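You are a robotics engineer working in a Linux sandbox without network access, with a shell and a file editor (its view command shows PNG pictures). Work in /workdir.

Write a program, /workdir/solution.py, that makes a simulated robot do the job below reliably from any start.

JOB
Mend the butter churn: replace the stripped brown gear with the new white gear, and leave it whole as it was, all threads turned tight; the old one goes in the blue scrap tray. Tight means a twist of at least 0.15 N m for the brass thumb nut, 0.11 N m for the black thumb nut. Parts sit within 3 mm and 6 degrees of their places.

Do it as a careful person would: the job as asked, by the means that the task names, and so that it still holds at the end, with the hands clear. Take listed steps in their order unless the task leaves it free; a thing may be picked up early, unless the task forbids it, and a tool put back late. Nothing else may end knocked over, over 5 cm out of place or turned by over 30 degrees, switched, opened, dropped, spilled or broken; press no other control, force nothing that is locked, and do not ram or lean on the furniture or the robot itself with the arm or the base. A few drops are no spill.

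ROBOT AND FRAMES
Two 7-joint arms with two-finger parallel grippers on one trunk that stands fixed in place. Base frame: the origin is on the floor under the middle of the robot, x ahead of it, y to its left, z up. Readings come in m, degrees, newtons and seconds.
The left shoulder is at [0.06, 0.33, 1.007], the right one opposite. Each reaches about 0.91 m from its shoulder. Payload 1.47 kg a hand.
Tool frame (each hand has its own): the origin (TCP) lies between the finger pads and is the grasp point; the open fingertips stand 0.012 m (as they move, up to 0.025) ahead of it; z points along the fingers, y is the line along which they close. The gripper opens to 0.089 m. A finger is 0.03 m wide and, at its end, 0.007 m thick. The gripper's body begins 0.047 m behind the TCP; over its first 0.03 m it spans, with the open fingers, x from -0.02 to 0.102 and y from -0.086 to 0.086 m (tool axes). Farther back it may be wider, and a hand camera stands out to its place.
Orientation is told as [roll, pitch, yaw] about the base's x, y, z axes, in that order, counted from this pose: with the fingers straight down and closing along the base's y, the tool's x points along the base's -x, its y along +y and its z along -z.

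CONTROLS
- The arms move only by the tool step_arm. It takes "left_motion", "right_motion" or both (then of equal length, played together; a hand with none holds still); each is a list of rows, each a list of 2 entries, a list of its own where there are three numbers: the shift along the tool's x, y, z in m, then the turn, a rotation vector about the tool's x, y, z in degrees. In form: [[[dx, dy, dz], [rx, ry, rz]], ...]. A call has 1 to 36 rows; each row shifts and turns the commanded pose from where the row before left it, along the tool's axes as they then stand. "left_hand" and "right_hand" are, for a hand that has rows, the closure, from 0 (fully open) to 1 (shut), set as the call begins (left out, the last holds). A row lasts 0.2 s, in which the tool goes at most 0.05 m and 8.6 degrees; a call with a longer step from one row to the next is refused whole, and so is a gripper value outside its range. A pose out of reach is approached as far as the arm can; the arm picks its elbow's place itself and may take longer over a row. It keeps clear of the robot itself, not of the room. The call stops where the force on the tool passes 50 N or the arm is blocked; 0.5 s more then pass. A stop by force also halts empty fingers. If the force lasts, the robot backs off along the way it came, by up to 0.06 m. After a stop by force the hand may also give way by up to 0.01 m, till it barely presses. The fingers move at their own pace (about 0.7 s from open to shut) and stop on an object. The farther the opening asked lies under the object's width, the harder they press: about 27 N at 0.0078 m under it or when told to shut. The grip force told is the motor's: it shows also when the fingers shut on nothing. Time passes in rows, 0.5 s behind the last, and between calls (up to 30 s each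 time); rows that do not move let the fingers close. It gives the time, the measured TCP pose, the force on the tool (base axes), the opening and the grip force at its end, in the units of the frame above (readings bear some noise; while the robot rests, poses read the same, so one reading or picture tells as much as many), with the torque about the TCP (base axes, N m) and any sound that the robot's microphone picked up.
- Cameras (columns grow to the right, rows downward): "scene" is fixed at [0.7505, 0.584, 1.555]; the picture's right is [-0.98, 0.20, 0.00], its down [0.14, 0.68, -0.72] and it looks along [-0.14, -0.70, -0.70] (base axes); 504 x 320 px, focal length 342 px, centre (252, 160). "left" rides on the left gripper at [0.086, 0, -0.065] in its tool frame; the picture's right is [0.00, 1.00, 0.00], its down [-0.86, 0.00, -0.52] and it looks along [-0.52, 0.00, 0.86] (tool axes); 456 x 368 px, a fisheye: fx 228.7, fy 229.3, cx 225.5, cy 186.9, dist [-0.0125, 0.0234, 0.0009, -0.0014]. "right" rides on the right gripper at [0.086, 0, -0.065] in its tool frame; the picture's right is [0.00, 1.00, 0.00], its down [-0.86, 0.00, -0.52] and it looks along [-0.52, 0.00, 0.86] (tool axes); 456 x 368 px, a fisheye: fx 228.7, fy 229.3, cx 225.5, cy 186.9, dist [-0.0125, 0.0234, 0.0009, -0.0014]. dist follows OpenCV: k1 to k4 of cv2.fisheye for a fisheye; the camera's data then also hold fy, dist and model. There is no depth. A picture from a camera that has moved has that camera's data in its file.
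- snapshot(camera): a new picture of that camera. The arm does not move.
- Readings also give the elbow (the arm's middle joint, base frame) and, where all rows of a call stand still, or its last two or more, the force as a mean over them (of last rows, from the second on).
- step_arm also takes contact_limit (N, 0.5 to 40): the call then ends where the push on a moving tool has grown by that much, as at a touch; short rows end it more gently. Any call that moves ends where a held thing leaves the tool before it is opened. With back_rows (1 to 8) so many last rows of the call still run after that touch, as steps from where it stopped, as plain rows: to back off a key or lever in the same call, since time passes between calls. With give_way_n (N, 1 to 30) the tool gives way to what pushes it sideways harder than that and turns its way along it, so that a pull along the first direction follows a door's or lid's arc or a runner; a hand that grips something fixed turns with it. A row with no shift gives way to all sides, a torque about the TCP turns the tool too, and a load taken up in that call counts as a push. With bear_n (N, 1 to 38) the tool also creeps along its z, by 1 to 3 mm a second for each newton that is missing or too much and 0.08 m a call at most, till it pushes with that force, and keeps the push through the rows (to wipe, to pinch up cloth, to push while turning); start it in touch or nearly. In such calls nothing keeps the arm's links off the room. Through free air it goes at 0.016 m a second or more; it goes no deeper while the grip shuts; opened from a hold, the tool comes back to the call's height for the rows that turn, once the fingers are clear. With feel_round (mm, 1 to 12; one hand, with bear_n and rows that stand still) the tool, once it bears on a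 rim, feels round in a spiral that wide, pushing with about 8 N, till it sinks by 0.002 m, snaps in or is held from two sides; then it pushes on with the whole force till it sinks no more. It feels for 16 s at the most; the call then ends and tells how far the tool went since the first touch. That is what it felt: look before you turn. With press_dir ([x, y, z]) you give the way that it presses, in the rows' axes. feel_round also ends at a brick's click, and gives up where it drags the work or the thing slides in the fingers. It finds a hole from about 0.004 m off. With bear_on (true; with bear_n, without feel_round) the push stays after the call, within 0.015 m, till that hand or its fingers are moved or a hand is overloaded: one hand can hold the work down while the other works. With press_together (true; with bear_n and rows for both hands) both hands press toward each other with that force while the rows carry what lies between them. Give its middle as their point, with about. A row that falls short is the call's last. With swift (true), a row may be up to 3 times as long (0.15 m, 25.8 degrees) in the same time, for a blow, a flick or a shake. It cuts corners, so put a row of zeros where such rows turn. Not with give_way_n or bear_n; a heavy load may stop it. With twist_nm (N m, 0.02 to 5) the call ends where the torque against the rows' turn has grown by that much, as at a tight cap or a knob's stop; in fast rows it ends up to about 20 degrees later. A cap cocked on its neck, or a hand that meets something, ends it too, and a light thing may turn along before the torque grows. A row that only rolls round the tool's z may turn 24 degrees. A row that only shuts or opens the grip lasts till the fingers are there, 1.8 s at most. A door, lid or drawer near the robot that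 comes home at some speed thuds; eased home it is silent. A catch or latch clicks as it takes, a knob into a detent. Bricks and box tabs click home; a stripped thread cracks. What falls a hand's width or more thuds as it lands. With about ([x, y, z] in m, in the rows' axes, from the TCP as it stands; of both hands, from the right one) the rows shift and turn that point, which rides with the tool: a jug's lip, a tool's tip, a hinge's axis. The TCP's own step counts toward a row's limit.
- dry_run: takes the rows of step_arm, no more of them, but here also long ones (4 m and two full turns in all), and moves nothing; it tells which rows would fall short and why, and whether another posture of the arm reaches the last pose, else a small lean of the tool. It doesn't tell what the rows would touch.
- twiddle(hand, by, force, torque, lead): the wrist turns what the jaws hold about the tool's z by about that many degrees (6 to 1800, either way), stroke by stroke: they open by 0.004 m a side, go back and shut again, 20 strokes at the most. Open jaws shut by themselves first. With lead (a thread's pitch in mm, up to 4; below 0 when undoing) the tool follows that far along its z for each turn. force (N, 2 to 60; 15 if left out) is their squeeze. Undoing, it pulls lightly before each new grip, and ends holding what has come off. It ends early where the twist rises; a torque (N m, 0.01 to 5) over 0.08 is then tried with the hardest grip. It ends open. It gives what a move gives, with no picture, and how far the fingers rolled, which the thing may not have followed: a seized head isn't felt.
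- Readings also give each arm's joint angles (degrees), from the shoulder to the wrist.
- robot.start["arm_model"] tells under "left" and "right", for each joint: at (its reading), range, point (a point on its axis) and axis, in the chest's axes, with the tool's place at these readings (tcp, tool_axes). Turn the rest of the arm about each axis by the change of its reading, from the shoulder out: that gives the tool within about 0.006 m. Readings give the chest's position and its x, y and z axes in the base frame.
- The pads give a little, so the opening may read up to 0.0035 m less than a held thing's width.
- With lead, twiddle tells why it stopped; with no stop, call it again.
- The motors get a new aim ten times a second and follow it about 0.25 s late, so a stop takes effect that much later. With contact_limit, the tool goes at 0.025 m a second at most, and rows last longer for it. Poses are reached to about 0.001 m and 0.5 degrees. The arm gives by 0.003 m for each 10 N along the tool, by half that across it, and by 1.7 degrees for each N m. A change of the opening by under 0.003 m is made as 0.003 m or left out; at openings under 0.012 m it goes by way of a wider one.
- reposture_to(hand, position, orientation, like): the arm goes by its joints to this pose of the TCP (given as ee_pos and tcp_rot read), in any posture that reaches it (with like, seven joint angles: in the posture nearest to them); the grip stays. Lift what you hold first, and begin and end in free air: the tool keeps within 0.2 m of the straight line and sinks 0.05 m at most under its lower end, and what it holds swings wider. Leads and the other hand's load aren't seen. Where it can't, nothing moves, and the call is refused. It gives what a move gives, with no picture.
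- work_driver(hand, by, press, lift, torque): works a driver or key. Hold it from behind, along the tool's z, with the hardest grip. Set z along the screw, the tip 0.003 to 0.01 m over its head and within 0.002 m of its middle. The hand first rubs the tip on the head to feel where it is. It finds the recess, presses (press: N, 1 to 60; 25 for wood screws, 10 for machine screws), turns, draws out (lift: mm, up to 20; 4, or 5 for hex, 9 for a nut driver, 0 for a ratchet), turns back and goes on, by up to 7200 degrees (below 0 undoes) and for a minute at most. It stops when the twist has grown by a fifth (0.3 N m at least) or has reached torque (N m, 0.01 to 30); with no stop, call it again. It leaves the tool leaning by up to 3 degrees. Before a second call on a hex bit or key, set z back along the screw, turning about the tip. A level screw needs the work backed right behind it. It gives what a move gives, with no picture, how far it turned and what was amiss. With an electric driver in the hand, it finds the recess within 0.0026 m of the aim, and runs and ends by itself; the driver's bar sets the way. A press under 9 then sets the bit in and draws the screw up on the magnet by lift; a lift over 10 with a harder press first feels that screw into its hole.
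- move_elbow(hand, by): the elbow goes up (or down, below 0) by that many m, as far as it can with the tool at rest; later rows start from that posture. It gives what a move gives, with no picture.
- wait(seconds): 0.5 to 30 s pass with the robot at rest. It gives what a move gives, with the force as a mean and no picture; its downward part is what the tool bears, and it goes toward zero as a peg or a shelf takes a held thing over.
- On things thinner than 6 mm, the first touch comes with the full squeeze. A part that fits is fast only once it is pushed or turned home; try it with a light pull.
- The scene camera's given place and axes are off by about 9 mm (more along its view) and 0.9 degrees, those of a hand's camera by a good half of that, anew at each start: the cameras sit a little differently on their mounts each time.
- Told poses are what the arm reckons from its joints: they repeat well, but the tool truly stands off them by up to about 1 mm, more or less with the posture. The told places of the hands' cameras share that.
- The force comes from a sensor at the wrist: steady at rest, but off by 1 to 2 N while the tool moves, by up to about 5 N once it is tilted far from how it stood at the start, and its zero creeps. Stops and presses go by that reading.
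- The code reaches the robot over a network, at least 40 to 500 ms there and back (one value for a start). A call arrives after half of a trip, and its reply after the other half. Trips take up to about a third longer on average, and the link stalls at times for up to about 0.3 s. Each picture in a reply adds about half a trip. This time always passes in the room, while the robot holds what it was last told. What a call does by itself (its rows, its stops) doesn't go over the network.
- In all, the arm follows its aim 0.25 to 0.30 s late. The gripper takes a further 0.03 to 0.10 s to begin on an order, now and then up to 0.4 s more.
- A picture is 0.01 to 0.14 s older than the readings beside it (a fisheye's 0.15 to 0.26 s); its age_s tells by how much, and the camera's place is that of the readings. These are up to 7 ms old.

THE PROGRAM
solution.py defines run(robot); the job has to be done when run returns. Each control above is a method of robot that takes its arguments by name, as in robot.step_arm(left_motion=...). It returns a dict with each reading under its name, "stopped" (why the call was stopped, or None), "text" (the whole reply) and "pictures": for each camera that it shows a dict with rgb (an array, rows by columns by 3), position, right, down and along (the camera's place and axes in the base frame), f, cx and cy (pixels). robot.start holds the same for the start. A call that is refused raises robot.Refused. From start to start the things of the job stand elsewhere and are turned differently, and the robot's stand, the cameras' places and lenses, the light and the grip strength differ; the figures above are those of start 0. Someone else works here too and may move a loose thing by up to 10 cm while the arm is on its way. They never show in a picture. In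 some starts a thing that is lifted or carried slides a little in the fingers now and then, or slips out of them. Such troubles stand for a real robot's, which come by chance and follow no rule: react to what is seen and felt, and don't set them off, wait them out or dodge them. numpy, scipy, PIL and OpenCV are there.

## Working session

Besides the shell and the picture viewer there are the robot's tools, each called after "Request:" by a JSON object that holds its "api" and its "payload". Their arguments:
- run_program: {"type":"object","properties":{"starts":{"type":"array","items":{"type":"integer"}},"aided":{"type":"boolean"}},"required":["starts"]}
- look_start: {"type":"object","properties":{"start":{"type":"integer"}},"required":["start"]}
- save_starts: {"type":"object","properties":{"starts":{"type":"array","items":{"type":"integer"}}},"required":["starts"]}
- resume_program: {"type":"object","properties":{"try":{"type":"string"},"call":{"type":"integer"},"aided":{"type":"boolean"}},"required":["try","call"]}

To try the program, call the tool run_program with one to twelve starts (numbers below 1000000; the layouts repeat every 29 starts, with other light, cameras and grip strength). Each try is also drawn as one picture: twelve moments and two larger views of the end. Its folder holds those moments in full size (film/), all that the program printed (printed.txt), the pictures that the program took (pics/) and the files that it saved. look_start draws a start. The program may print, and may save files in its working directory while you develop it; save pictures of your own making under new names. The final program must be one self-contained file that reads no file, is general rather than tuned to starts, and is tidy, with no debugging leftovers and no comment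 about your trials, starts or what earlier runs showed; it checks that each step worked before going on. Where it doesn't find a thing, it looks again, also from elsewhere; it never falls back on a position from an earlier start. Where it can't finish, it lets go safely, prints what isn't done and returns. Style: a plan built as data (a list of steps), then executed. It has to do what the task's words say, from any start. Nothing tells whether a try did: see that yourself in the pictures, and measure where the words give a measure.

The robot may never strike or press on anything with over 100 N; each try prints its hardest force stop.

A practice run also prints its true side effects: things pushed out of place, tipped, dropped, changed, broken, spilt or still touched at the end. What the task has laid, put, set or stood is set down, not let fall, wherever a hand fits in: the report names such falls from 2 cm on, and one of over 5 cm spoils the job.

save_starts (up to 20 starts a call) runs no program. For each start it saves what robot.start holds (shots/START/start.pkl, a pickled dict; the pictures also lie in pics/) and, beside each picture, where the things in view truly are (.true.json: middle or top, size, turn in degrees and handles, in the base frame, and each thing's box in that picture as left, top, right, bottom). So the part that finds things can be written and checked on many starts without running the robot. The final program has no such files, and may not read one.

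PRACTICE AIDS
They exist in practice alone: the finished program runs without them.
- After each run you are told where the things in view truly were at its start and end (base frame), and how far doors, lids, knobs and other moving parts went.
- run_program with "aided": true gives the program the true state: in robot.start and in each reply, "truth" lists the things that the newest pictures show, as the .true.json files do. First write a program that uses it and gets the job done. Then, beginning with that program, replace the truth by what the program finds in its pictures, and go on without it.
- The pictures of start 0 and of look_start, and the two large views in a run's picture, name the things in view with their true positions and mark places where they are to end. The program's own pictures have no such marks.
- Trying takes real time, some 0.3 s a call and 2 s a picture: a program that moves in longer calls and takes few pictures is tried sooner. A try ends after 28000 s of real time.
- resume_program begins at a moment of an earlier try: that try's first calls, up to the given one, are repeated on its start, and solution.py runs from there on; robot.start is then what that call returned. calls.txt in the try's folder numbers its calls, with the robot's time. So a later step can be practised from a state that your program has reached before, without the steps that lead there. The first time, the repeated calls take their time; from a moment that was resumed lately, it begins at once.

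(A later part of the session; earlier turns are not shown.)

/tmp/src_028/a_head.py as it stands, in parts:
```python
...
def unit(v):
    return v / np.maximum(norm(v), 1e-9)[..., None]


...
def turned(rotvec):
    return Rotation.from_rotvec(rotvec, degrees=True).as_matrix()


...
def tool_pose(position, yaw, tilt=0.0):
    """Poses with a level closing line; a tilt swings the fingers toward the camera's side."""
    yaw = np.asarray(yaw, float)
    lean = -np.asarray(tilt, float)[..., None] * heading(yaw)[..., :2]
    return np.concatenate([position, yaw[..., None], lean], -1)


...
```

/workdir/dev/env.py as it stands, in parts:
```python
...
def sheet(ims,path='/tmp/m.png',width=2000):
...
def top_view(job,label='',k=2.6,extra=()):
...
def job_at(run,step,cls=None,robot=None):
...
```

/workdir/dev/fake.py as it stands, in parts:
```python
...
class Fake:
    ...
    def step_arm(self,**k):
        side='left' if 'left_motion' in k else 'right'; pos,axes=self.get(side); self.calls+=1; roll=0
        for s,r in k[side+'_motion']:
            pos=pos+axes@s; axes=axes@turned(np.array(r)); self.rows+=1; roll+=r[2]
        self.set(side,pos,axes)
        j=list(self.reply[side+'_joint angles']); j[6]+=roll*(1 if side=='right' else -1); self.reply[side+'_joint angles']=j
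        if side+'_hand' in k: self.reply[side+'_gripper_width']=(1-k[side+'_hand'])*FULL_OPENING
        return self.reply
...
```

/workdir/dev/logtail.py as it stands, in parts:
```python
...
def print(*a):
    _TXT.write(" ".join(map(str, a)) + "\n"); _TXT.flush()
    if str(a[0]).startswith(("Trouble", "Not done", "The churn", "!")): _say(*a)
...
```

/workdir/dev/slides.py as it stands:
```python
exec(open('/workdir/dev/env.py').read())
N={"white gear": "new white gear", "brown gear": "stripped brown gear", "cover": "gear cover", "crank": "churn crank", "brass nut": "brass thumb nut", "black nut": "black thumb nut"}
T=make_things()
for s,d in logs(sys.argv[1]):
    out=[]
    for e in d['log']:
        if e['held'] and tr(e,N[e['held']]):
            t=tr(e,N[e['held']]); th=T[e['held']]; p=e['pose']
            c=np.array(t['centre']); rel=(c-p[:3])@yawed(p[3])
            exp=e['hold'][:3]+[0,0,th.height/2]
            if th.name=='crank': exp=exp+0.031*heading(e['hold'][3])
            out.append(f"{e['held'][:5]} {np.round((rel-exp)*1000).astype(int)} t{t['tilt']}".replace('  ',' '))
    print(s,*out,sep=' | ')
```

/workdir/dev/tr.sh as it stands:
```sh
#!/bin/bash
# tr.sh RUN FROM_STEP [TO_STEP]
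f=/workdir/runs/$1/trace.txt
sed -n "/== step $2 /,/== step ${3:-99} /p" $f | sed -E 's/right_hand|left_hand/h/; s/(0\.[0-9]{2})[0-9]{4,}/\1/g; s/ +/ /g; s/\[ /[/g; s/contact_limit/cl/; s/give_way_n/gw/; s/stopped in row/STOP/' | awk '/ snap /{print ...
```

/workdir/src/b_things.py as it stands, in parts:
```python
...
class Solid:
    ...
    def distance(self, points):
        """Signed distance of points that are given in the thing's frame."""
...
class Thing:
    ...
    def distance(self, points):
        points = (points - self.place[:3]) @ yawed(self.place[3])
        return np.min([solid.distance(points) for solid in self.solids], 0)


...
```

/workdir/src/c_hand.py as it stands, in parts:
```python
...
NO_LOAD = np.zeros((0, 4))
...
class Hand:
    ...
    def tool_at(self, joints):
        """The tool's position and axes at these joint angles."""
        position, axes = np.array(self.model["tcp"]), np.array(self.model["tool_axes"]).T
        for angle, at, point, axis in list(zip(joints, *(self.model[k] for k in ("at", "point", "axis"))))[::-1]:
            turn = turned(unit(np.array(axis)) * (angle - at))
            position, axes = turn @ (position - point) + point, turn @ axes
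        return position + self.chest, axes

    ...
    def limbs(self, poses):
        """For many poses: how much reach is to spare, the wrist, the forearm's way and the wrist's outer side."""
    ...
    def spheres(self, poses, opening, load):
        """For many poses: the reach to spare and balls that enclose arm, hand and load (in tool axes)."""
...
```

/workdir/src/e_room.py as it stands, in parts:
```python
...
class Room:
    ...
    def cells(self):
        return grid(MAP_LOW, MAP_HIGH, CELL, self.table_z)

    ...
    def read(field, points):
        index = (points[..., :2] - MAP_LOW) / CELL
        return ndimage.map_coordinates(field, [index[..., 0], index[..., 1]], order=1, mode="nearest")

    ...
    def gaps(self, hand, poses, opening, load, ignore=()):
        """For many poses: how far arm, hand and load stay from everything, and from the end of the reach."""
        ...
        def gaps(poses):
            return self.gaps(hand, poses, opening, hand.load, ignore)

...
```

```bash
cd /workdir; W=330 bash dev/tr.sh 029_start61 8 | cut -c1-330 | grep -v "search\|note" | sed -E 's/\[(gearc|churnc|thumbn|browng)[^]]*\][^]]*\]//g' | cut -c1-175 | head -90
```

```text
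== step 8 install ('white gear',)
#187 t468 l go>go>move 17r {} p[0.39 0.2794 1.1274] r[0. 0.1 179.7] F[-0.2 0.6 -0.3] T[-0.09 -0.03 0. ] w0.0467 j3 -4.4 
#188 t473 r locate>go>move 16r {} p[0.723 -0.1207 0.905 ] r[-0.1 0.2 150.5] F[0. -0.5 0.2] T[0.08 0.02 0.01] w0.0461 j3 9.4 
#189 snap 18 fetch>pick>locate>snap [buttec [0.603 -0.122 0.855] -67 0] [whiteg [0.754 -0.137 0.77] 127 0]      [scrapt [0.807 0.214 0.751] -118 0]
 fit 0.75 [0.752 -0.1374 0.7386 0. ] 
#190 t475 r come_down>go>move 5r {'h': 0.47} p[0.7451 -0.1334 0.8397] r[-0.2 8.2 150.1] F[-0.1 -0.3 -0.3] T[0.05 0.01 0.02] w0.0461 j3 6.0 
#191 t478 r pick>come_down>move 13r {'cl': 5} p[0.752 -0.1365 0.7852] r[-0.2 8.2 150.1] F[-0.1 -0.4 -0.3] T[0.05 0. 0.02] w0.0461 j3 5.3 
#192 t479 r pick>seize>grip 1r {'h': 1.0} p[0.7519 -0.1366 0.7854] r[-0.2 8.2 150.1] F[-0.2 -0.5 -0.3] T[0.06 -0.02 0.02] w0.0188 j3 5.3 
#193 t481 r fetch>pick>move 3r {} p[0.7517 -0.1366 0.8104] r[-0.2 8.2 150.1] F[-0.2 -0.3 -0.8] T[0.04 -0.02 0.02] w0.0188 j3 5.4 
#194 t483 r put>go>move 8r {} p[0.7451 -0.2793 0.8163] r[0. 8.1 -180. ] F[0.1 -0.3 -0.3] T[0.05 0.02 0.01] w0.0188 j3 13.9 
#195 t486 r put>feel>move 10r {'cl': 3} p[0.7454 -0.2796 0.7855] r[0. 8. 180.] F[-0.2 -0.5 0.1] T[0.07 0. 0.02] w0.0188 j3 13.2 STOP 10 (right hand): the force on the tool cha
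#196 t487 r put>release>grip 1r {'h': 0.47} p[0.7454 -0.2796 0.7854] r[0. 8. 180.] F[-0.1 -0.4 -0.3] T[0.07 0. 0.01] w0.0461 j3 13.2 
#197 t488 r put>release>move 2r {} p[0.7367 -0.279 0.8395] r[0. 8. 180.] F[-0.1 -0.4 -0.7] T[0.06 0. 0.02] w0.0461 j3 14.0 
#198 t490 r locate>go>move 6r {} p[0.6603 -0.2857 0.9031] r[0. 0.4 -179.7] F[0.1 -0.4 -0.5] T[0.06 0.04 0.02] w0.0461 j3 16.1 
#199 snap 19 install>pick>locate>snap [buttec [0.603 -0.122 0.855] -67 0] [whiteg [0.748 -0.28 0.77] 157 0]     
 fit 0.68 [0.7457 -0.2792 0.7386 0. ] 
#200 t493 r come_down>go>move 7r {'h': 0.47} p[0.7461 -0.2788 0.8396] r[0. 0.1 -179.8] F[-0.1 -0.5 -0.2] T[0.06 0. 0.02] w0.0461 j3 13.3 
#201 t496 r pick>come_down>move 13r {'cl': 5} p[0.7462 -0.2788 0.7843] r[0. 0. -179.8] F[-0.2 -0.4 -0.3] T[0.06 -0.02 0.01] w0.0461 j3 12.5 
#202 t497 r pick>seize>grip 1r {'h': 1.0} p[0.7461 -0.2789 0.7842] r[-0.1 0. 179.7] F[0. -0.5 -0.3] T[0.06 0.01 0.01] w0.0188 j3 12.5 
#203 t499 r install>pick>move 3r {} p[0.7458 -0.2794 0.8092] r[-0.1 0. 179.7] F[-0.1 -0.3 -0.4] T[0.06 0.01 0.01] w0.0188 j3 12.6 
#204 t502 r locate>go>move 13r {} p[0.5355 -0.1837 1.0258] r[0.3 0. -165.2] F[0. -0.4 -0.8] T[0.06 0.01 0.01] w0.0188 j3 21.2 
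#205 snap 20 install>insert>locate>snap [buttec [0.603 -0.122 0.855] -67 0] [whiteg [0.536 -0.184 1.007] 172 0]     
 fit 1.0 [0.6143 -0.1527 0.7386 293.285 ] 
#206 t504 r insert>go>move 5r {} p[0.6271 -0.1814 1.0219] r[0.3 0.1 -165.3] F[-0.3 -0.1 0.2] T[0.02 -0.03 0.01] w0.0188 j3 23.1 
#207 t506 r install>insert>move 3r {} p[0.6269 -0.1816 1.0171] r[0.1 0. -165.4] F[-0.1 -0.2 -0.6] T[0.01 0. 0.02] w0.0188 j3 23.1 
#208 t511 r insert>feel>move 20r {'cl': 9} p[0.6277 -0.181 0.9486] r[0. 0. -165.3] F[-0.1 -0.2 0.3] T[0.02 0.02 0.01] w0.0188 j3 22.2 STOP 20 (right hand): the force on the to
#209 t513 r install>insert>move 7r {} p[0.627 -0.1811 1.0171] r[0.1 0.1 -165.3] F[0.1 -0.2 -0.7] T[0.01 0.03 0.01] w0.0188 j3 22.3 
#210 t514 r install>insert>move 3r {} p[0.6286 -0.1813 1.0167] r[0.1 0. -165.3] F[-0.1 -0.4 -0.5] T[0.04 0. 0. ] w0.0188 j3 22.2 
#211 t519 r insert>feel>move 20r {'cl': 9} p[0.6279 -0.1815 0.9484] r[0.1 0.1 -165.3] F[-0.9 -1. -0.1] T[0.05 0.05 0.01] w0.0188 j3 21.4 STOP 20 (right hand): the force on the
#212 t521 r install>insert>move 7r {} p[0.6279 -0.181 1.0168] r[0. 0. -165.3] F[-0.1 -0.2 -0.6] T[0.01 0.01 0.01] w0.0188 j3 21.5 
#213 t523 r install>insert>move 3r {} p[0.6276 -0.1827 1.0172] r[0.1 0. -165.3] F[0. -0.4 -0.4] T[0.05 0.01 0.01] w0.0188 j3 21.5 
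#214 t528 r insert>feel>move 20r {'cl': 9} p[0.6276 -0.1823 0.9484] r[0.1 0. -165.4] F[-0.1 -0.3 0.4] T[0.08 0.04 0. ] w0.0188 j3 20.6 STOP 20 (right hand): the force on the t
#215 t530 r install>insert>move 7r {} p[0.6275 -0.1829 1.017 ] r[0. 0. -165.3] F[0. -0.4 -0.8] T[0.05 0.02 0.01] w0.0188 j3 20.8 
#216 t531 r install>insert>move 3r {} p[0.6272 -0.1804 1.0169] r[0.1 0. -165.3] F[0. -0.5 -0.6] T[0.08 0.02 0.01] w0.0188 j3 20.8 
#217 t536 r insert>feel>move 20r {'cl': 9} p[0.6271 -0.1811 0.9482] r[0.2 0.1 -165.4] F[1.2 -2.6 -0.1] T[0.04 -0.03 0.01] w0.0188 j3 20.0 STOP 20 (right hand): the force on th
#218 t538 r install>insert>move 7r {} p[0.6264 -0.1792 1.0171] r[0. 0. -165.3] F[-0.1 -0.3 -0.8] T[0.04 -0.01 0.01] w0.0188 j3 20.2 
#219 t540 r install>insert>move 3r {} p[0.6252 -0.181 1.0171] r[0.1 0. -165.3] F[0. -0.5 -0.7] T[0.08 0.01 0.01] w0.0188 j3 20.2 
#220 t545 r insert>feel>move 20r {'cl': 9} p[0.6263 -0.1821 0.9484] r[0.1 0.1 -165.3] F[0.6 -1. 0.2] T[0. -0.03 0. ] w0.0188 j3 19.3 STOP 20 (right hand): the force on the too
#221 t547 r install>insert>move 7r {} p[0.6251 -0.1815 1.017 ] r[0. 0. -165.3] F[-0.1 -0.2 -0.8] T[0.03 0. 0.01] w0.0188 j3 19.5 
#222 t548 r install>insert>move 3r {} p[0.626 -0.1829 1.0167] r[0.1 0. -165.4] F[0. -0.3 -0.8] T[0.04 0.02 0.01] w0.0188 j3 19.5 
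#223 t553 r insert>feel>move 20r {'cl': 9} p[0.6267 -0.1827 0.9484] r[0.1 0. -165.4] F[-0.1 -0.4 0.1] T[0.05 0. 0. ] w0.0188 j3 18.7 STOP 20 (right hand): the force on the too
#224 t555 r install>insert>move 7r {} p[0.6256 -0.1822 1.0169] r[0.1 0. -165.3] F[0. -0.4 -0.7] T[0.05 0.01 0.01] w0.0188 j3 18.9 
#225 t557 r install>insert>move 3r {} p[0.6264 -0.1808 1.0168] r[0.3 -0.1 -165.4] F[-1.1 -2.8 -0.3] T[-0.07 0.04 0.01] w0.0188 j3 18.8 
#226 t561 r insert>feel>move 20r {'cl': 9} p[0.6275 -0.1824 0.9526] r[-0.1 0.2 -165.7] F[0. -1.3 -0.5] T[0.04 0. 0.01] w0.0188 j3 18.1 STOP 20 (right hand): the force on the t
#227 t564 r install>insert>move 7r {} p[0.6274 -0.1822 1.017 ] r[-0.1 0.1 -165.7] F[-0.1 -0.4 -1. ] T[0.05 0. 0.01] w0.0188 j3 18.2 
#228 t565 r install>insert>move 3r {} p[0.6295 -0.1823 1.0172] r[-0.1 0.1 -165.7] F[-0.3 -0.5 -0.9] T[0.04 0. 0. ] w0.0188 j3 18.2 
#229 t570 r insert>feel>move 20r {'cl': 9} p[0.6302 -0.1826 0.9525] r[-0.1 0.2 -165.7] F[-0.7 -1.9 -0.3] T[0.06 -0.02 0.02] w0.0188 j3 17.5 STOP 20 (right hand): the force on 
#230 t572 r install>insert>move 7r {} p[0.6296 -0.1813 1.0176] r[0.1 0.1 -165.7] F[-0.1 -2.2 -0.7] T[-0.05 0.01 0.01] w0.0188 j3 17.6 
#231 t573 r install>insert>move 1r {} p[0.6277 -0.1821 1.0219] r[-0.1 0.2 -165.6] F[0. -0.2 -0.7] T[0.01 0.02 0.01] w0.0188 j3 17.7 
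Trouble at 'fit the white gear': the white gear doesn't go on
#232 t577 r put>go>move 11r {} p[0.7312 -0.2969 0.8133] r[-0.2 0. 180. ] F[-0.3 -0.4 -1. ] T[0.07 -0.03 0.01] w0.0188 j3 9.9 
#233 t579 r put>feel>move 10r {'cl': 3} p[0.7313 -0.2965 0.7926] r[-0.2 0. 180. ] F[-0.1 -0.5 0.3] T[0.02 -0.01 0. ] w0.0188 j3 9.6 STOP 8 (right hand): the force on the tool 
#234 t580 r put>release>grip 1r {'h': 0.47} p[0.7313 -0.2965 0.7925] r[-0.2 0. 180. ] F[0. -0.4 -0.4] T[0.06 0.01 0.01] w0.0461 j3 9.6 
#235 t581 r put>release>move 2r {} p[0.7313 -0.2962 0.847 ] r[-0.3 0. 180. ] F[0. -0.5 -0.4] T[0.08 0. 0. ] w0.0461 j3 9.8 
== step 8 install ('white gear',)
#236 t583 r locate>go>move 6r {} p[0.6453 -0.302 0.863 ] r[-0.2 0. 180. ] F[0.1 -0.3 -0.4] T[0.04 0.03 0.01] w0.0461 j3 10.9 
#237 snap 21 install>pick>locate>snap [buttec [0.604 -0.125 0.855] -65 0] [whiteg [0.733 -0.297 0.77] 157 0]     
 fit 0.53 [0.7306 -0.2966 0.7386 0. ] 
#238 t586 r come_down>go>move 6r {'h': 0.47} p[0.731 -0.2982 0.8395] r[-0.2 0. 180. ] F[-0.1 -0.1 -0.8] T[0.01 0.01 0.01] w0.0461 j3 9.3 
#239 t589 r pick>come_down>move 12r {'cl': 5} p[0.7316 -0.2974 0.7845] r[-0.2 0. 180. ] F[0. -0.3 -0.3] T[0.03 0. 0.01] w0.0461 j3 8.7 
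#240 t590 r pick>seize>grip 1r {'h': 1.0} p[0.7316 -0.2974 0.7845] r[-0.2 0. 180. ] F[-0.1 -0.2 -0.3] T[0.01 0. 0.01] w0.0188 j3 8.7 
#241 t591 r install>pick>move 3r {} p[0.7314 -0.2976 0.8092] r[-0.2 0. 180. ] F[-0.3 -0.3 -0.7] T[0.04 -0.03 0.01] w0.0188 j3 8.9 
#242 t595 r locate>go>move 13r {} p[0.5353 -0.1851 1.0266] r[0. 0.3 -165.8] F[0.1 -0.1 -0.8] T[0.01 0.03 0.02] w0.0188 j3 17.4 
#243 snap 22 install>insert>locate>snap [buttec [0.604 -0.125 0.855] -65 0] [whiteg [0.536 -0.185 1.006] 172 0]     
 fit 1.0 [0.6165 -0.1546 0.7386 295.1132] 
#244 t597 r insert>go>move 5r {} p[0.6321 -0.1829 1.0218] r[-0.2 -0.1 -165.8] F[0. -0.2 -0.2] T[0.02 0.01 0.02] w0.0188 j3 16.1 
#245 t598 r install>insert>move 3r {} p[0.6317 -0.1832 1.0174] r[-0.2 -0.2 -165.8] F[-0.2 -0.2 -0.6] T[0.01 -0.01 0.02] w0.0188 j3 16.1 
#246 t603 r insert>feel>move 20r {'cl': 9} p[0.6312 -0.1831 0.9504] r[-0.2 -0.2 -165.8] F[-0.3 -0.2 0.5] T[0.01 0.02 0.01] w0.0188 j3 15.6 STOP 20 (right hand): the force on t
#247 t605 r install>insert>move 7r {} p[0.6313 -0.1831 1.0176] r[0.3 0.1 -165.2] F[0.1 -0.4 -0.5] T[0.06 0.04 0.01] w0.0188 j3 15.7 
#248 t606 r install>insert>move 3r {} p[0.6304 -0.1824 1.0174] r[0.3 0. -165.3] F[-0.1 -0.2 -0.4] T[0.03 0.01 0.02] w0.0188 j3 15.7 
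#249 t611 r insert>feel>move 20r {'cl': 9} p[0.631 -0.1832 0.9539] r[0.3 0.1 -165.3] F[-0.1 -0.1 0.2] T[0.02 0.01 0.02] w0.0188 j3 15.2 STOP 20 (right hand): the force on the 
#250 t613 r install>insert>move 7r {} p[0.6307 -0.1824 1.0171] r[-0.1 0. -165.7] F[0.1 -0.6 -0.7] T[0.07 0.02 0. ] w0.0188 j3 15.3 
#251 t615 r install>insert>move 3r {} p[0.6307 -0.1843 1.0171] r[-0.2 0. -165.8] F[0. -0.2 -0.6] T[0.02 0.01 0. ] w0.0188 j3 15.2 
#252 t620 r insert>feel>move 20r {'cl': 9} p[0.6309 -0.1835 0.9536] r[0.1 0.1 -165.8] F[-0.3 -0.1 0.2] T[0.02 -0.02 0.01] w0.0188 j3 14.7 STOP 20 (right hand): the force on th
#253 t622 r install>insert>move 7r {} p[0.6302 -0.1839 1.0172] r[0. 0.1 -165.3] F[0. -0.2 -0.7] T[0.02 0. 0.01] w0.0188 j3 14.9 
#254 t623 r install>insert>move 3r {} p[0.6315 -0.1819 1.0171] r[0. 0.2 -165.3] F[-0.1 -0.4 -0.6] T[0.05 0. 0.02] w0.0188 j3 14.9 
#255 t628 r insert>feel>move 20r {'cl': 9} p[0.6322 -0.1829 0.9538] r[0. 0.2 -165.3] F[-0.2 -1.3 -0.1] T[0.04 0.02 0.03] w0.0188 j3 14.4 STOP 20 (right hand): the force on the
#256 t630 r install>insert>move 7r {} p[0.6314 -0.1816 1.0169] r[0.2 0.1 -165.3] F[0.2 -2.2 -1.2] T[-0.08 -0.01 0.01] w0.0188 j3 14.5 
#257 t631 r install>insert>move 3r {} p[0.6299 -0.1831 1.0178] r[0.1 0.3 -165.3] F[1.7 -0.4 -0.1] T[0. -0.11 0.02] w0.0188 j3 14.5 
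#258 t636 r insert>feel>move 20r {'cl': 9} p[0.6302 -0.1841 0.9535] r[0.1 0.3 -165.4] F[1.6 -1.9 0.2] T[-0.02 -0.1 0.01] w0.0188 j3 13.9 STOP 20 (right hand): the force on the
#259 t638 r install>insert>move 7r {} p[0.6294 -0.1838 1.0165] r[0. -0.2 -165.6] F[1.2 -2.3 -1. ] T[-0.05 -0.05 0.02] w0.0188 j3 14.0 
#260 t639 r install>insert>move 3r {} p[0.6298 -0.1821 1.0177] r[0.2 -0.2 -165.7] F[-0.1 -3.3 -0.4] T[-0.1 0.03 0.01] w0.0188 j3 14.0 
#261 t641 r insert>feel>move 20r {'cl': 9} p[0.6308 -0.1833 1.0127] r[0.4 -0.1 -165.8] F[0.8 -2.7 -0.1] T[-0.13 0. 0.02] w0.0188 j3 13.8 STOP 5 (right hand): the force on the 
#262 t642 r install>insert>move 1r {} p[0.6301 -0.181 1.0178] r[0.4 0. -165.7] F[0.2 -2.7 -1.1] T[-0.08 -0.01 0.02] w0.0188 j3 13.9 
#263 t643 r install>insert>move 3r {} p[0.633 -0.1826 1.018 ] r[0.3 0. -165.7] F[0.1 -1.9 -1.1] T[-0.14 -0.03 0.03] w0.0188 j3 13.8 
#264 t648 r insert>feel>move 20r {'cl': 9} p[0.6338 -0.1845 0.9537] r[-0.1 0.1 -165.9] F[-0.5 -2.6 0.2] T[0.03 -0.03 0.02] w0.0188 j3 13.4 STOP 20 (right hand): the force on t
#265 t650 r install>insert>move 7r {} p[0.6331 -0.1831 1.0175] r[0.1 0.2 -165.4] F[1.2 -1.9 -1.2] T[-0.07 -0.05 0.01] w0.0188 j3 13.6 
#266 t651 r install>insert>move 3r {} p[0.6316 -0.1811 1.0185] r[0.2 0.3 -165.5] F[2.1 -2.3 0. ] T[-0.11 -0.12 0.03] w0.0188 j3 13.6 
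#267 t653 r insert>feel>move 20r {'cl': 9} p[0.6328 -0.183 1.013 ] r[0.6 0.6 -165.7] F[0.1 -1.6 -0.4] T[0.01 -0.03 0.02] w0.0188 j3 13.4 STOP 5 (right hand): the force on the 
#268 t654 r install>insert>move 1r {} p[0.6327 -0.183 1.0172] r[0.6 0.6 -165.7] F[0.1 -0.7 -0.7] T[0. -0.03 0. ] w0.0188 j3 13.4 
```

```bash
cd /workdir && python3 dev/slides.py '029*'; grep -h "twists\|^above" runs/029_start6[02345]/trace.txt; grep -B4 -A3 "^Trouble" runs/029_start62/trace.txt | sed -E 's/ +/ /g' | cut -c1-220
```

```text
60 | brown [ 3 -1 0] t8 | white [0 0 0] t0 | cover [ 1 -1 0] t0 | brass [ 0 -1 0] t0 | crank [ 1 -1 1] t0 | black [-1 -1 1] t0
61 | brown [5 0 3] t16 | white [-1 0 -3] t0 | white [-2 0 -5] t0
62 | brown [ 1 -1 -1] t0 | white [0 1 0] t0 | cover [0 0 0] t0 | brass [0 0 0] t0 | crank [ 2 0 -1] t5 | black [0 0 0] t0
63 | brown [ 1 -1 1] t8 | white [1 1 0] t0 | cover [-2 0 0] t0 | brass [0 0 0] t0 | crank [1 0 1] t0 | black [1 0 0] t0
64 | brown [12 1 6] t45 | white [-1 0 1] t0 | cover [0 0 1] t0 | brass [1 0 1] t1 | crank [1 0 3] t0 | black [0 0 1] t0
65 | brown [1 0 1] t0 | white [0 0 1] t0 | cover [-1 -1 1] t0 | brass [0 0 1] t1 | crank [-1 0 2] t0 | black [ 0 -1 1] t0
twists [0.   0.03 0.16 0.22 0.23]
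above 0.00019999999999986695
twists [0.   0.13 0.17 0.21]
above 0.00019999999999997797
twists [0.   0.21 0.21]
above -9.999999999976694e-05
twists [0.   0.16 0.17]
above 0.00019999999999997797
twists [0.   0.15 0.19 0.19 0.24 0.23]
above -0.000200000000000089
twists [0.   0.12 0.16 0.17]
above -9.999999999998899e-05
twists [0.   0.23 0.25]
above 0.00020000000000020002
twists [0.   0.14 0.17 0.17]
above 0.0
twists [0.   0.14 0.19 0.12 0.14 0.12 0.12 0.2  0.26]
above 0.00019999999999997797
twists [0.   0.11 0.12 0.18 0.19]
above 0.0
#243 t580 r pick>centre>grip 1r {'right_hand': 0.5945945945945945} p[ 0.7434 -0.3842 0.769 ] r[ -0.1 0. 169.9] F[0. 0.4 0.1] T[-0.05 0. -0.01] w0.0359 j3 -7.5 
#244 t582 r pick>centre>roll 4r {} p[ 0.7448 -0.3794 0.7726] r[ 0.3 -0.2 -99.6] F[ 0.1 -0.1 0. ] T[ 0. 0. -0.01] w0.0359 j3 9.0 
#245 t583 r centre>seize>grip 1r {'right_hand': 1.0} p[ 0.745 -0.3787 0.7733] r[ 0.3 0. -99.7] F[ 0. 0.2 -0.1] T[-0.02 -0.04 0. ] w0.0235 j3 9.0 
#246 t584 r install>pick>move 3r {} p[ 0.7418 -0.3745 0.7742] r[ -0.4 0.2 -99.4] F[ 0. 0.3 -0.1] T[-0.04 -0.01 -0.01] w0.0235 j3 9.3 stopped in row 3 (right hand): the arm was blocked (forearm on somethi
Trouble at 'screw on the brass nut': the right hand was stopped: stopped in row 3 (right hand): the arm was blocked (forearm on something outside); the commanded pose is now the measured one
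#247 t588 r put>go>move 14r {} p[ 0.7456 -0.3866 0.8038] r[ 0. -0.3 169.8] F[-0.1 0.3 -0.5] T[-0.05 -0.02 -0.01] w0.0235 j3 -6.7 
#248 t591 r put>feel>move 10r {'contact_limit': 3} p[ 0.7458 -0.3867 0.7731] r[ 0. -0.3 169.9] F[-0.3 0.3 0.3] T[-0.06 -0.03 0. ] w0.0235 j3 -6.4 stopped in row 10 (right hand): the force on the tool changed by as mu
#249 t592 r put>release>grip 1r {'right_hand': 0.4369369369369369} p[ 0.7458 -0.3867 0.7731] r[ 0. -0.3 169.9] F[-0.2 0.3 0. ] T[-0.04 -0.03 0. ] w0.05 j3 -6.4 
--
#256 t601 r pick>centre>grip 1r {'right_hand': 0.5945945945945945} p[ 0.7397 -0.3868 0.7687] r[ -0.1 -0.1 160.1] F[-0.2 0.4 0. ] T[-0.06 -0.03 -0.01] w0.0357 j3 -7.7 
#257 t603 r pick>centre>roll 4r {} p[ 0.7418 -0.3779 0.7734] r[ 0.4 0.2 -109.4] F[ 0. 0.3 -0.4] T[-0.05 0. -0.01] w0.0357 j3 9.0 
#258 t604 r centre>seize>grip 1r {'right_hand': 1.0} p[ 0.7411 -0.3787 0.7722] r[ 0.4 -0.1 -109.4] F[-0.1 -0.9 3.3] T[-0.1 -0.05 -0.02] w0.0239 j3 8.9 
#259 t606 r install>pick>move 3r {} p[ 0.739 -0.3744 0.7795] r[ -0.3 0.2 -109.1] F[ 0. 0.4 -0.5] T[-0.07 0. -0.01] w0.0239 j3 9.3 stopped in row 3 (right hand): the arm was blocked (forearm on somethi
Trouble at 'screw on the brass nut': the right hand was stopped: stopped in row 3 (right hand): the arm was blocked (forearm on something outside); the commanded pose is now the measured one
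#260 t607 r put>go>move 15r {} p[ 0.7401 -0.3766 0.8115] r[ 0.2 0.2 -109.3] F[ 0. 0.2 -0.5] T[-0.03 0. 0. ] w0.0239 j3 9.5 stopped in row 3 (right hand): the arm was blocked; the commanded pose
Trouble at 'screw on the brass nut': the right hand was stopped: stopped in row 3 (right hand): the arm was blocked; the commanded pose is now the measured one
#261 t611 r put>go>move 14r {} p[ 0.7452 -0.3845 0.8014] r[ -0.1 0. 170.2] F[ 0.4 0.4 -0.4] T[-0.05 0.05 -0.01] w0.0239 j3 -4.4 
#262 t613 r put>feel>move 10r {'contact_limit': 3} p[ 0.7452 -0.3851 0.7721] r[ -0.1 0. 170.2] F[0.3 0.4 0.3] T[-0.08 -0.04 -0.01] w0.0239 j3 -4.2 stopped in row 10 (right hand): the force on the tool changed by as mu
#263 t614 r put>release>grip 1r {'right_hand': 0.4369369369369369} p[ 0.7451 -0.3851 0.772 ] r[ -0.1 0. 170.2] F[-0.1 0.4 -0.1] T[-0.06 -0.02 0. ] w0.05 j3 -4.2 
```

```bash
cd /workdir && sed -n '243,246p' runs/029_start62/calls.txt | cut -c1-300; ls runs/029_start62/film; cat > /tmp/t.py <<'EOF'
exec(open('/workdir/dev/env.py').read())
job,L=job_at('029_start62',11)
h=job.right; nut=job.things['brass nut']
for yaw in (170,200,230,260):
    P=tool_pose(np.array([[0.7434,-0.3842,0.769]]),np.array([yaw*1.0]),np.array([0.]))
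    sp,c,r=h.spheres(P,0.036,NO_LOAD)
    d=job.churn.distance(c[0])-r
    print(yaw,job.room.gaps(h,P,0.036,NO_LOAD,[nut]),sp,d.min(),np.argmin(d),c[0][np.argmin(d)], h.limbs(P)[1:3])
print(job.churn.place,[(t.name,t.where,t.place) for t in job.things.values()])
print(h.model['point'],h.model['axis'],h.model['at'])
sheet([top_view(job)])
EOF
python3 /tmp/t.py
```

```text
243 580.3 s step_arm
244 581.9 s step_arm
245 582.9 s step_arm
246 584.1 s step_arm
00_0s.png
01_42s.png
02_65s.png
03_116s.png
04_171s.png
05_243s.png
06_308s.png
07_434s.png
08_597s.png
09_785s.png
10_872s.png
11_999s.png
170 [0.024] [0.0391] 0.025345389155303013 19 [ 0.753 -0.33   0.827] (array([[ 0.6677, -0.3782,  1.0158]]), array([[ 0.8624, -0.0685, -0.5016]]))
200 [0.0102] [0.0391] 0.010239587676458484 19 [ 0.7246 -0.3325  0.827 ] (array([[ 0.6677, -0.3782,  1.0158]]), array([[ 0.8624, -0.0685, -0.5016]]))
230 [0.0216] [0.0391] 0.021624115703671173 19 [ 0.7013 -0.3488  0.827 ] (array([[ 0.6677, -0.3782,  1.0158]]), array([[ 0.8624, -0.0685, -0.5016]]))
260 [0.0069] [0.0391] 0.0068958695749536635 0 [ 0.7595 -0.2926  0.844 ] (array([[ 0.6677, -0.3782,  1.0158]]), array([[ 0.8624, -0.0685, -0.5016]]))
[  0.6685  -0.252    0.7408 271.3477] [('churn', 'table', array([  0.6685,  -0.252 ,   0.7408, 271.3477])), ('tray', 'table', array([ 0.7077,  0.3024,  0.7408, 89.5543])), ('white gear', 'churn', array([  0.6692,  -0.2835,   0.9008, 271.3477])), ('brown gear', 'tray', array([ 0.7078,  0.3022,  0.7448, 30.2   ])), ('cover', 'churn', array([  0.6687,  -0.2595,   0.9128, 271.3477])), ('crank', 'table', array([  0.6269,   0.0196,   0.7408, 209.692 ])), ('brass nut', 'table', array([ 0.7458, -0.3853,  0.7408, 96.034 ])), ('black nut', 'table', array([  0.5813,  -0.3854,   0.7408, 112.1802]))]
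[[0.06, -0.33, 0.0], [0.06, -0.33, 0.0], [-0.0322, -0.1429, 0.2058], [0.0087, -0.1559, 0.2359], [0.2897, -0.2582, 0.4201], [0.2897, -0.2582, 0.4201], [0.3577, -0.2924, 0.3232]] [[0.0, 0.0, 1.0], [0.8969, 0.4422, 0.0], [-0.3148, 0.6385, 0.7023], [0.5408, 0.7287, -0.4201], [0.8376, -0.421, 0.348], [0.449, 0.8935, 0.0003], [0.0015, -0.0004, -1.0]] [-63.75, -45.39, 36.17, 106.75, 26.65, 110.28, 153.21]
```

Request:
{"api": "resume_program", "payload": {"try": "029_start62", "call": 100000}}

```text
refused: call: 1 to 424 in that try
```

```bash
cd /workdir && python3 -c "
import cv2
im=cv2.imread('runs/029_start62/film/08_597s.png'); print(im.shape); cv2.imwrite('/tmp/m.png',cv2.resize(im,None,fx=2,fy=2,interpolation=cv2.INTER_CUBIC))"; grep -n "^#24[0-6] \|^#25[4-9] " runs/029_start62/trace.txt | sed -E 's/ +/ /g' | cut -c1-200
```

```text
(400, 640, 3)
346:#240 t576 r come_down>go>move 5r {'right_hand': 0.4369369369369369} p[ 0.7437 -0.3844 0.7994] r[ -0.1 0. 169.9] F[-0.1 0.2 0. ] T[-0.04 -0.02 -0.01] w0.0496 j3 -7.8 
347:#241 t578 r pick>come_down>move 8r {'contact_limit': 5} p[ 0.7435 -0.3843 0.7692] r[ -0.1 0. 169.9] F[0. 0.3 0. ] T[-0.05 -0.01 -0.01] w0.0496 j3 -7.5 
348:#242 t579 r pick>seize>grip 1r {'right_hand': 1.0} p[ 0.7434 -0.3843 0.769 ] r[ -0.1 0. 169.9] F[0.1 0.2 0.1] T[-0.04 0. -0.01] w0.0235 j3 -7.5 
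349:#243 t580 r pick>centre>grip 1r {'right_hand': 0.5945945945945945} p[ 0.7434 -0.3842 0.769 ] r[ -0.1 0. 169.9] F[0. 0.4 0.1] T[-0.05 0. -0.01] w0.0359 j3 -7.5 
350:#244 t582 r pick>centre>roll 4r {} p[ 0.7448 -0.3794 0.7726] r[ 0.3 -0.2 -99.6] F[ 0.1 -0.1 0. ] T[ 0. 0. -0.01] w0.0359 j3 9.0 
351:#245 t583 r centre>seize>grip 1r {'right_hand': 1.0} p[ 0.745 -0.3787 0.7733] r[ 0.3 0. -99.7] F[ 0. 0.2 -0.1] T[-0.02 -0.04 0. ] w0.0235 j3 9.0 
352:#246 t584 r install>pick>move 3r {} p[ 0.7418 -0.3745 0.7742] r[ -0.4 0.2 -99.4] F[ 0. 0.3 -0.1] T[-0.04 -0.01 -0.01] w0.0235 j3 9.3 stopped in row 3 (right hand): the arm was blocked (forearm on 
365:#254 t599 r pick>come_down>move 8r {'contact_limit': 5} p[ 0.7397 -0.3868 0.7686] r[ -0.1 -0.1 160.1] F[0. 0.4 0.1] T[-0.07 -0.01 -0.01] w0.05 j3 -7.7 
366:#255 t600 r pick>seize>grip 1r {'right_hand': 1.0} p[ 0.7397 -0.3868 0.7687] r[ -0.1 -0.1 160.1] F[-0.1 0.5 0.1] T[-0.04 -0.01 -0.01] w0.0235 j3 -7.7 
367:#256 t601 r pick>centre>grip 1r {'right_hand': 0.5945945945945945} p[ 0.7397 -0.3868 0.7687] r[ -0.1 -0.1 160.1] F[-0.2 0.4 0. ] T[-0.06 -0.03 -0.01] w0.0357 j3 -7.7 
368:#257 t603 r pick>centre>roll 4r {} p[ 0.7418 -0.3779 0.7734] r[ 0.4 0.2 -109.4] F[ 0. 0.3 -0.4] T[-0.05 0. -0.01] w0.0357 j3 9.0 
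369:#258 t604 r centre>seize>grip 1r {'right_hand': 1.0} p[ 0.7411 -0.3787 0.7722] r[ 0.4 -0.1 -109.4] F[-0.1 -0.9 3.3] T[-0.1 -0.05 -0.02] w0.0239 j3 8.9 
370:#259 t606 r install>pick>move 3r {} p[ 0.739 -0.3744 0.7795] r[ -0.3 0.2 -109.1] F[ 0. 0.4 -0.5] T[-0.07 0. -0.01] w0.0239 j3 9.3 stopped in row 3 (right hand): the arm was blocked (forearm on som
```

View /tmp/m.png

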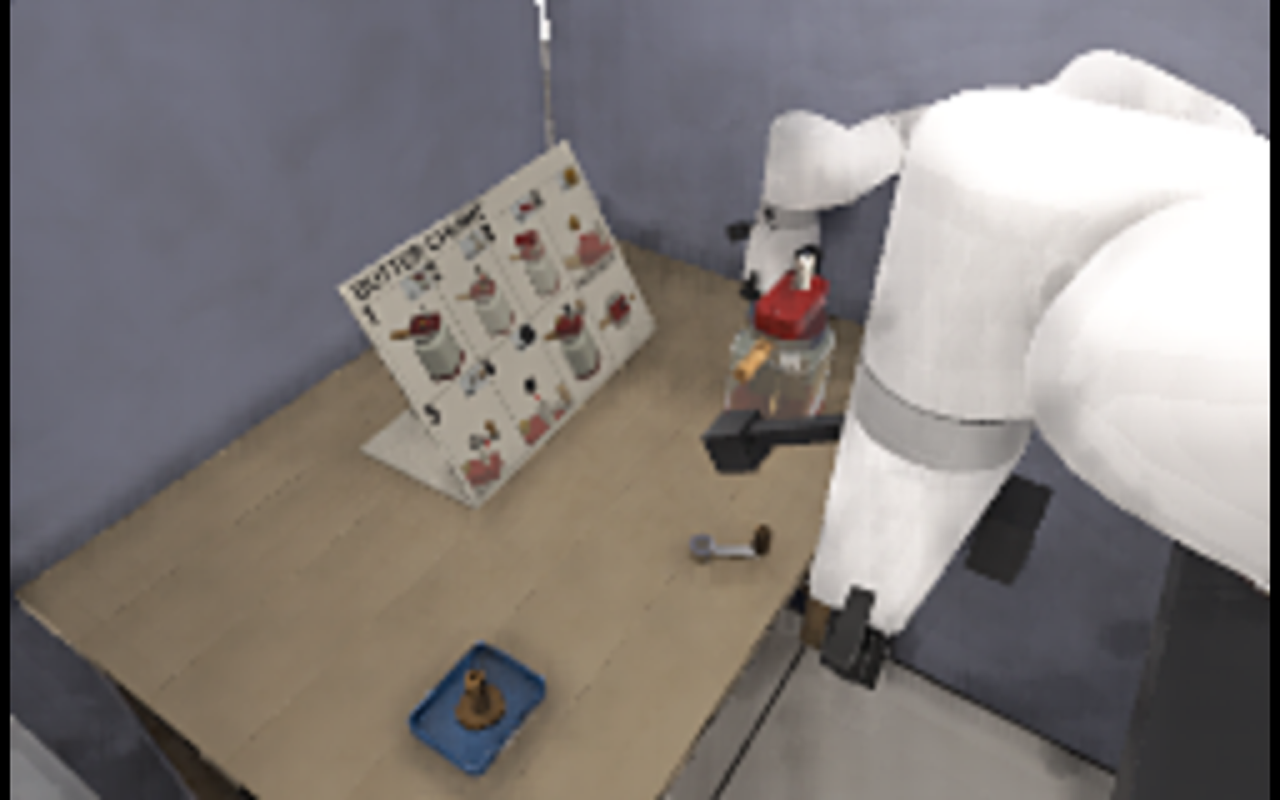

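```bash
cd /workdir && cp solution.py /tmp/sol_029.py && cat > solution.py <<'EOF'
import numpy as np
def run(robot):
    S=[[0,0,0],[0,0,0]]
    def show(r,t): print(t, r["right_ee_pos"], r["right_tcp_rot"], r["right_joint angles"], r["right_elbow"], r["stopped"])
    show(robot.start,"start")
    for k in range(4):
        r=robot.step_arm(right_motion=[[[0,0,0],[0,0,-22.5]],S]); show(r,k)
    robot.snapshot(camera="scene"); robot.snapshot(camera="left"); robot.snapshot(camera="right")
    r=robot.step_arm(right_motion=[[[0,0,-0.0125],[0,0,0]]]*2); show(r,"up"); print(r["text"][:300])
EOF
```

```text
(no output)
```

Request:
{"api": "resume_program", "payload": {"try": "029_start62", "call": 243}}

```text
start 62: the program ran to its end; ended at 586 s after 8 calls; force stops 0; side effects: none; picture: runs/030_start62/film.png
truly, at the start (base frame, m): butter churn middle [0.669, -0.22, 0.855], turned -89.0 degrees; new white gear middle [0.802, 0.001, 0.77], turned -166.0 degrees; gear cover middle [0.669, -0.26, 0.917], turned -89.0 degrees; churn crank middle [0.669, -0.316, 0.963], turned -89.0 degrees; brass thumb nut middle [0.669, -0.222, 0.929], turned -89.0 degrees; black thumb nut middle [0.669, -0.285, 0.969], turned -89.0 degrees; stripped brown gear middle [0.669, -0.285, 0.93], turned -89.0 degrees; churn scrap top [0.706, 0.305, 0.744], turned -90.0 degrees
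truly, at the end (base frame, m): butter churn middle [0.668, -0.22, 0.855], turned -89.0 degrees; new white gear middle [0.669, -0.284, 0.93], turned 160.0 degrees; gear cover middle [0.669, -0.259, 0.917], turned -89.0 degrees; churn crank middle [0.599, 0.002, 0.762], turned -149.0 degrees; brass thumb nut middle [0.745, -0.385, 0.747], turned 35.0 degrees; black thumb nut middle [0.581, -0.385, 0.748], turned 119.0 degrees; stripped brown gear middle [0.707, 0.303, 0.774], turned -83.0 degrees; churn scrap top [0.706, 0.305, 0.744], turned -90.0 degrees; butter churn leaflet middle [0.983, -0.097, 0.873], turned -88.0 degrees
truly, parts that move: wheelie bin lid turns from 0 (shut) to 110 (open) degrees: -0 at the start, -0 to -0 on the way, -0 at the end
start [0.7436, -0.3842, 0.7691] [-0.1, 0.0, 169.9] [-0.2, 57.5, -7.5, 63.0, 7.4, 60.0, 2.1] [0.3352, -0.3379, 1.1211] None
0 [0.7435, -0.3845, 0.769] [0.0, 0.0, -167.6] [-2.6, 57.3, -3.4, 63.1, 3.3, 59.8, -18.5] [0.3342, -0.345, 1.1209] None
1 [0.7436, -0.3841, 0.769] [0.1, 0.0, -145.0] [-4.9, 57.1, 0.7, 63.2, -0.8, 59.6, -39.1] [0.3339, -0.3529, 1.1218] None
2 [0.7436, -0.3847, 0.769] [0.2, -0.1, -122.7] [-7.3, 57.1, 4.7, 63.4, -4.8, 59.5, -59.6] [0.333, -0.361, 1.122] None
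3 [0.745, -0.3791, 0.7741] [0.3, 0.0, -99.4] [-9.4, 57.3, 9.0, 62.8, -8.8, 60.2, -80.8] [0.3319, -0.3671, 1.121] None
up [0.7425, -0.3749, 0.7762] [-0.3, 0.2, -99.2] [-9.3, 56.8, 9.4, 63.1, -8.7, 61.0, -80.6] [0.3309, -0.3659, 1.124] stopped in row 2 (right hand): the arm was blocked (forearm on something outside); the commanded pose is now the measured one
time: 586.4
left_ee_pos: [0.3898, 0.2802, 1.1267]
left_tcp_rot: [0.1, -0.1, -179.9]
left_force: [-0.7, -0.1, -0.4]
left_ft_torque: [0.04, -0.12, 0.01]
left_gripper_width: 0.046
left_grip_force: 0.1
left_joint angles: [10.0, -26.5, -1.1, 115.9, -0.4, 90.6, 9.2]
left_elbow: [-0.022, 0.346, 1.2931]
rig
```

```bash
cd /workdir && ls runs/030_start62/pics; python3 -c "
import cv2,glob,numpy as np
fs=sorted(glob.glob('runs/030_start62/pics/*.png'))[-3:]; print(fs)
ims=[cv2.imread(f) for f in fs]
ims=[cv2.resize(i,(int(i.shape[1]*600/i.shape[0]),600),interpolation=cv2.INTER_CUBIC) for i in ims]
cv2.imwrite('/tmp/m.png',np.hstack(ims))"
```

```text
292_scene.json
292_scene.png
293_left.json
293_left.png
294_right.json
294_right.png
['runs/030_start62/pics/292_scene.png', 'runs/030_start62/pics/293_left.png', 'runs/030_start62/pics/294_right.png']
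```

View /tmp/m.png

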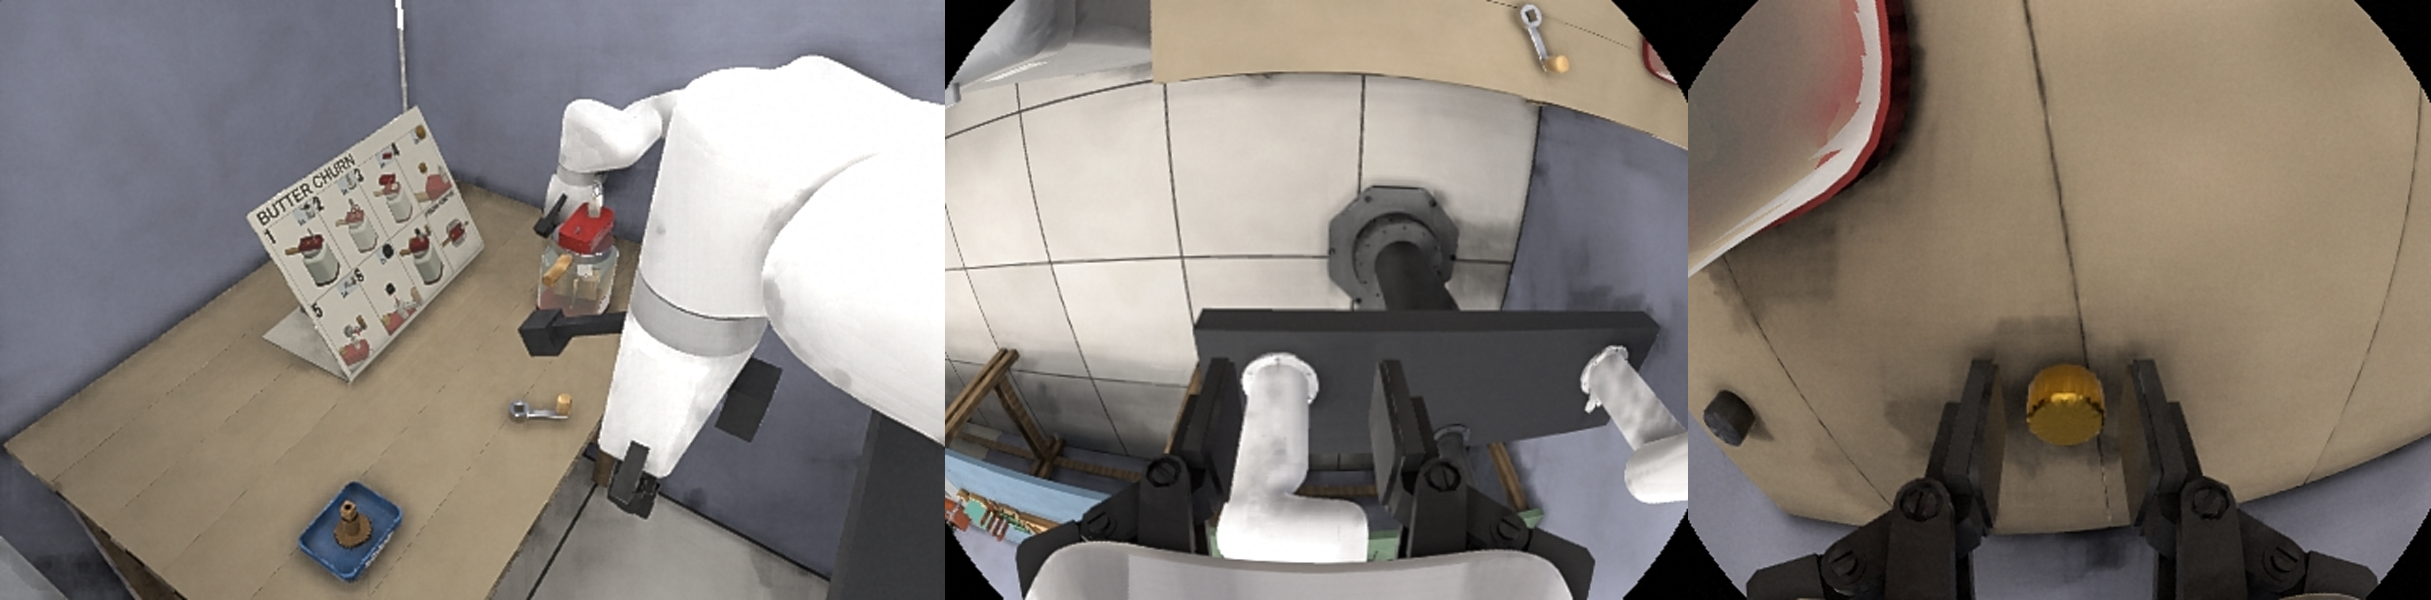

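```bash
cd /workdir && cp /tmp/sol_029.py solution.py; cat > /tmp/t.py <<'EOF'
exec(open('/workdir/dev/env.py').read())
job,L=job_at('029_start62',11)
r=job.room; print('wall',r.wall)
c=r.cells(); t=r.inland>0
for i in range(0,len(t),12):
    if t[i].any(): print(round(c[i,0,0],3), c[i,t[i],1].min().round(3), c[i,t[i],1].max().round(3),end=' | ')
h=job.right
def frames(joints):
    pts=np.array(h.model['point'],float); ax=np.array(h.model['axis'],float); out=[]
    for k in range(7):
        p,a=pts[k],ax[k]
        for j in range(k-1,-1,-1):
            R=turned(unit(ax[j])*(joints[j]-h.model['at'][j])); p=R@(p-pts[j])+pts[j]; a=R@a
        out.append((p+h.chest,a))
    return out
for J in ([-0.2,57.5,-7.5,63.0,7.4,60.0,2.1],[-7.3,57.1,4.7,63.4,-4.8,59.5,-59.6],[-9.4,57.3,9.0,62.8,-8.8,60.2,-80.8],[-9.3,56.8,9.4,63.1,-8.7,61.0,-80.6]):
    f=frames(J); print('\nelbow',f[3][0],'ax4',f[3][1],'wrist',f[4][0],'ax5',f[4][1],'ax6',f[5][1],'p7',f[6][0],h.tool_at(J)[0],end='')
print()
P=tool_pose(np.array([[0.7434,-0.3842,0.769]]),np.array([260.0]),np.array([0.]))
sp,cc,rr=h.spheres(P,0.036,NO_LOAD); print(np.c_[cc[0],rr][-8:])
EOF
python3 /tmp/t.py
```

```text
wall -0.5049999999999996
0.55 -0.505 0.47 | 0.61 -0.505 0.47 | 0.67 -0.5 0.47 | 0.73 -0.495 0.47 | 0.79 -0.505 0.47 | 0.85 -0.505 0.47 | 0.91 -0.505 0.47 | 0.97 -0.5 0.47 | 1.03 -0.505 0.47 | 1.09 -0.5 0.47 | 1.15 -0.495 0.465 | 1.21 0.34 0.355 | 
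elbow [ 0.3349 -0.3377  1.1205] ax4 [ 0.0737  0.9912 -0.1101] wrist [ 0.6681 -0.3741  1.0154] ax5 [ 0.8571 -0.1194 -0.501 ] ax6 [0.1387 0.9903 0.0012] p7 [ 0.7432 -0.3846  0.9183] [ 0.7431 -0.3843  0.7685]
elbow [ 0.3326 -0.3605  1.1222] ax4 [0.0826 0.9942 0.0687] wrist [ 0.6668 -0.3809  1.0159] ax5 [ 0.8623 -0.0367 -0.5049] ax6 [ 0.0405  0.9991 -0.0036] p7 [ 0.7429 -0.3844  0.9191] [ 0.7433 -0.3849  0.7693]
elbow [ 0.3321 -0.3666  1.1216] ax4 [0.0781 0.9882 0.1316] wrist [ 0.668  -0.3796  1.0197] ax5 [ 0.8704 -0.0032 -0.4922] ax6 [ 0.0027  1.     -0.0017] p7 [ 0.7445 -0.38    0.9231] [ 0.7452 -0.3802  0.7733]
elbow [ 0.3312 -0.3656  1.124 ] ax4 [0.0713 0.988  0.1366] wrist [ 0.6676 -0.376   1.0236] ax5 [ 0.8726  0.0046 -0.4884] ax6 [-0.0027  1.      0.0045] p7 [ 0.7431 -0.3754  0.9263] [ 0.7425 -0.3747  0.7765]
[[ 0.6689 -0.3632  1.0158  0.048 ]
 [ 0.6629 -0.438   1.0158  0.043 ]
 [ 0.6108 -0.4389  1.0459  0.04  ]
 [ 0.5614 -0.4049  1.076   0.043 ]
 [ 0.5124 -0.3659  1.1061  0.046 ]
 [ 0.4521 -0.3611  1.1412  0.05  ]
 [ 0.3917 -0.3563  1.1763  0.055 ]
 [ 0.7055 -0.3812  0.9824  0.045 ]]
```

```bash
cd /workdir && for s in 61 64 65; do ls runs/029_start$s/film | tr '\n' ' '; grep -c . /dev/null; grep " l " runs/029_start$s/trace.txt | awk '{print $2}' | sed -n '2p;$p' | tr '\n' ' '; echo; done
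```

```text
00_0s.png 01_30s.png 02_61s.png 03_92s.png 04_126s.png 05_162s.png 06_215s.png 07_270s.png 08_338s.png 09_426s.png 10_565s.png 11_666s.png 0
t430 t468 
00_0s.png 01_44s.png 02_71s.png 03_122s.png 04_180s.png 05_226s.png 06_318s.png 07_394s.png 08_542s.png 09_758s.png 10_843s.png 11_985s.png 0
t449 t982 
00_0s.png 01_46s.png 02_76s.png 03_128s.png 04_185s.png 05_258s.png 06_328s.png 07_457s.png 08_631s.png 09_820s.png 10_920s.png 11_1026s.png 0
t445 t1023 
```

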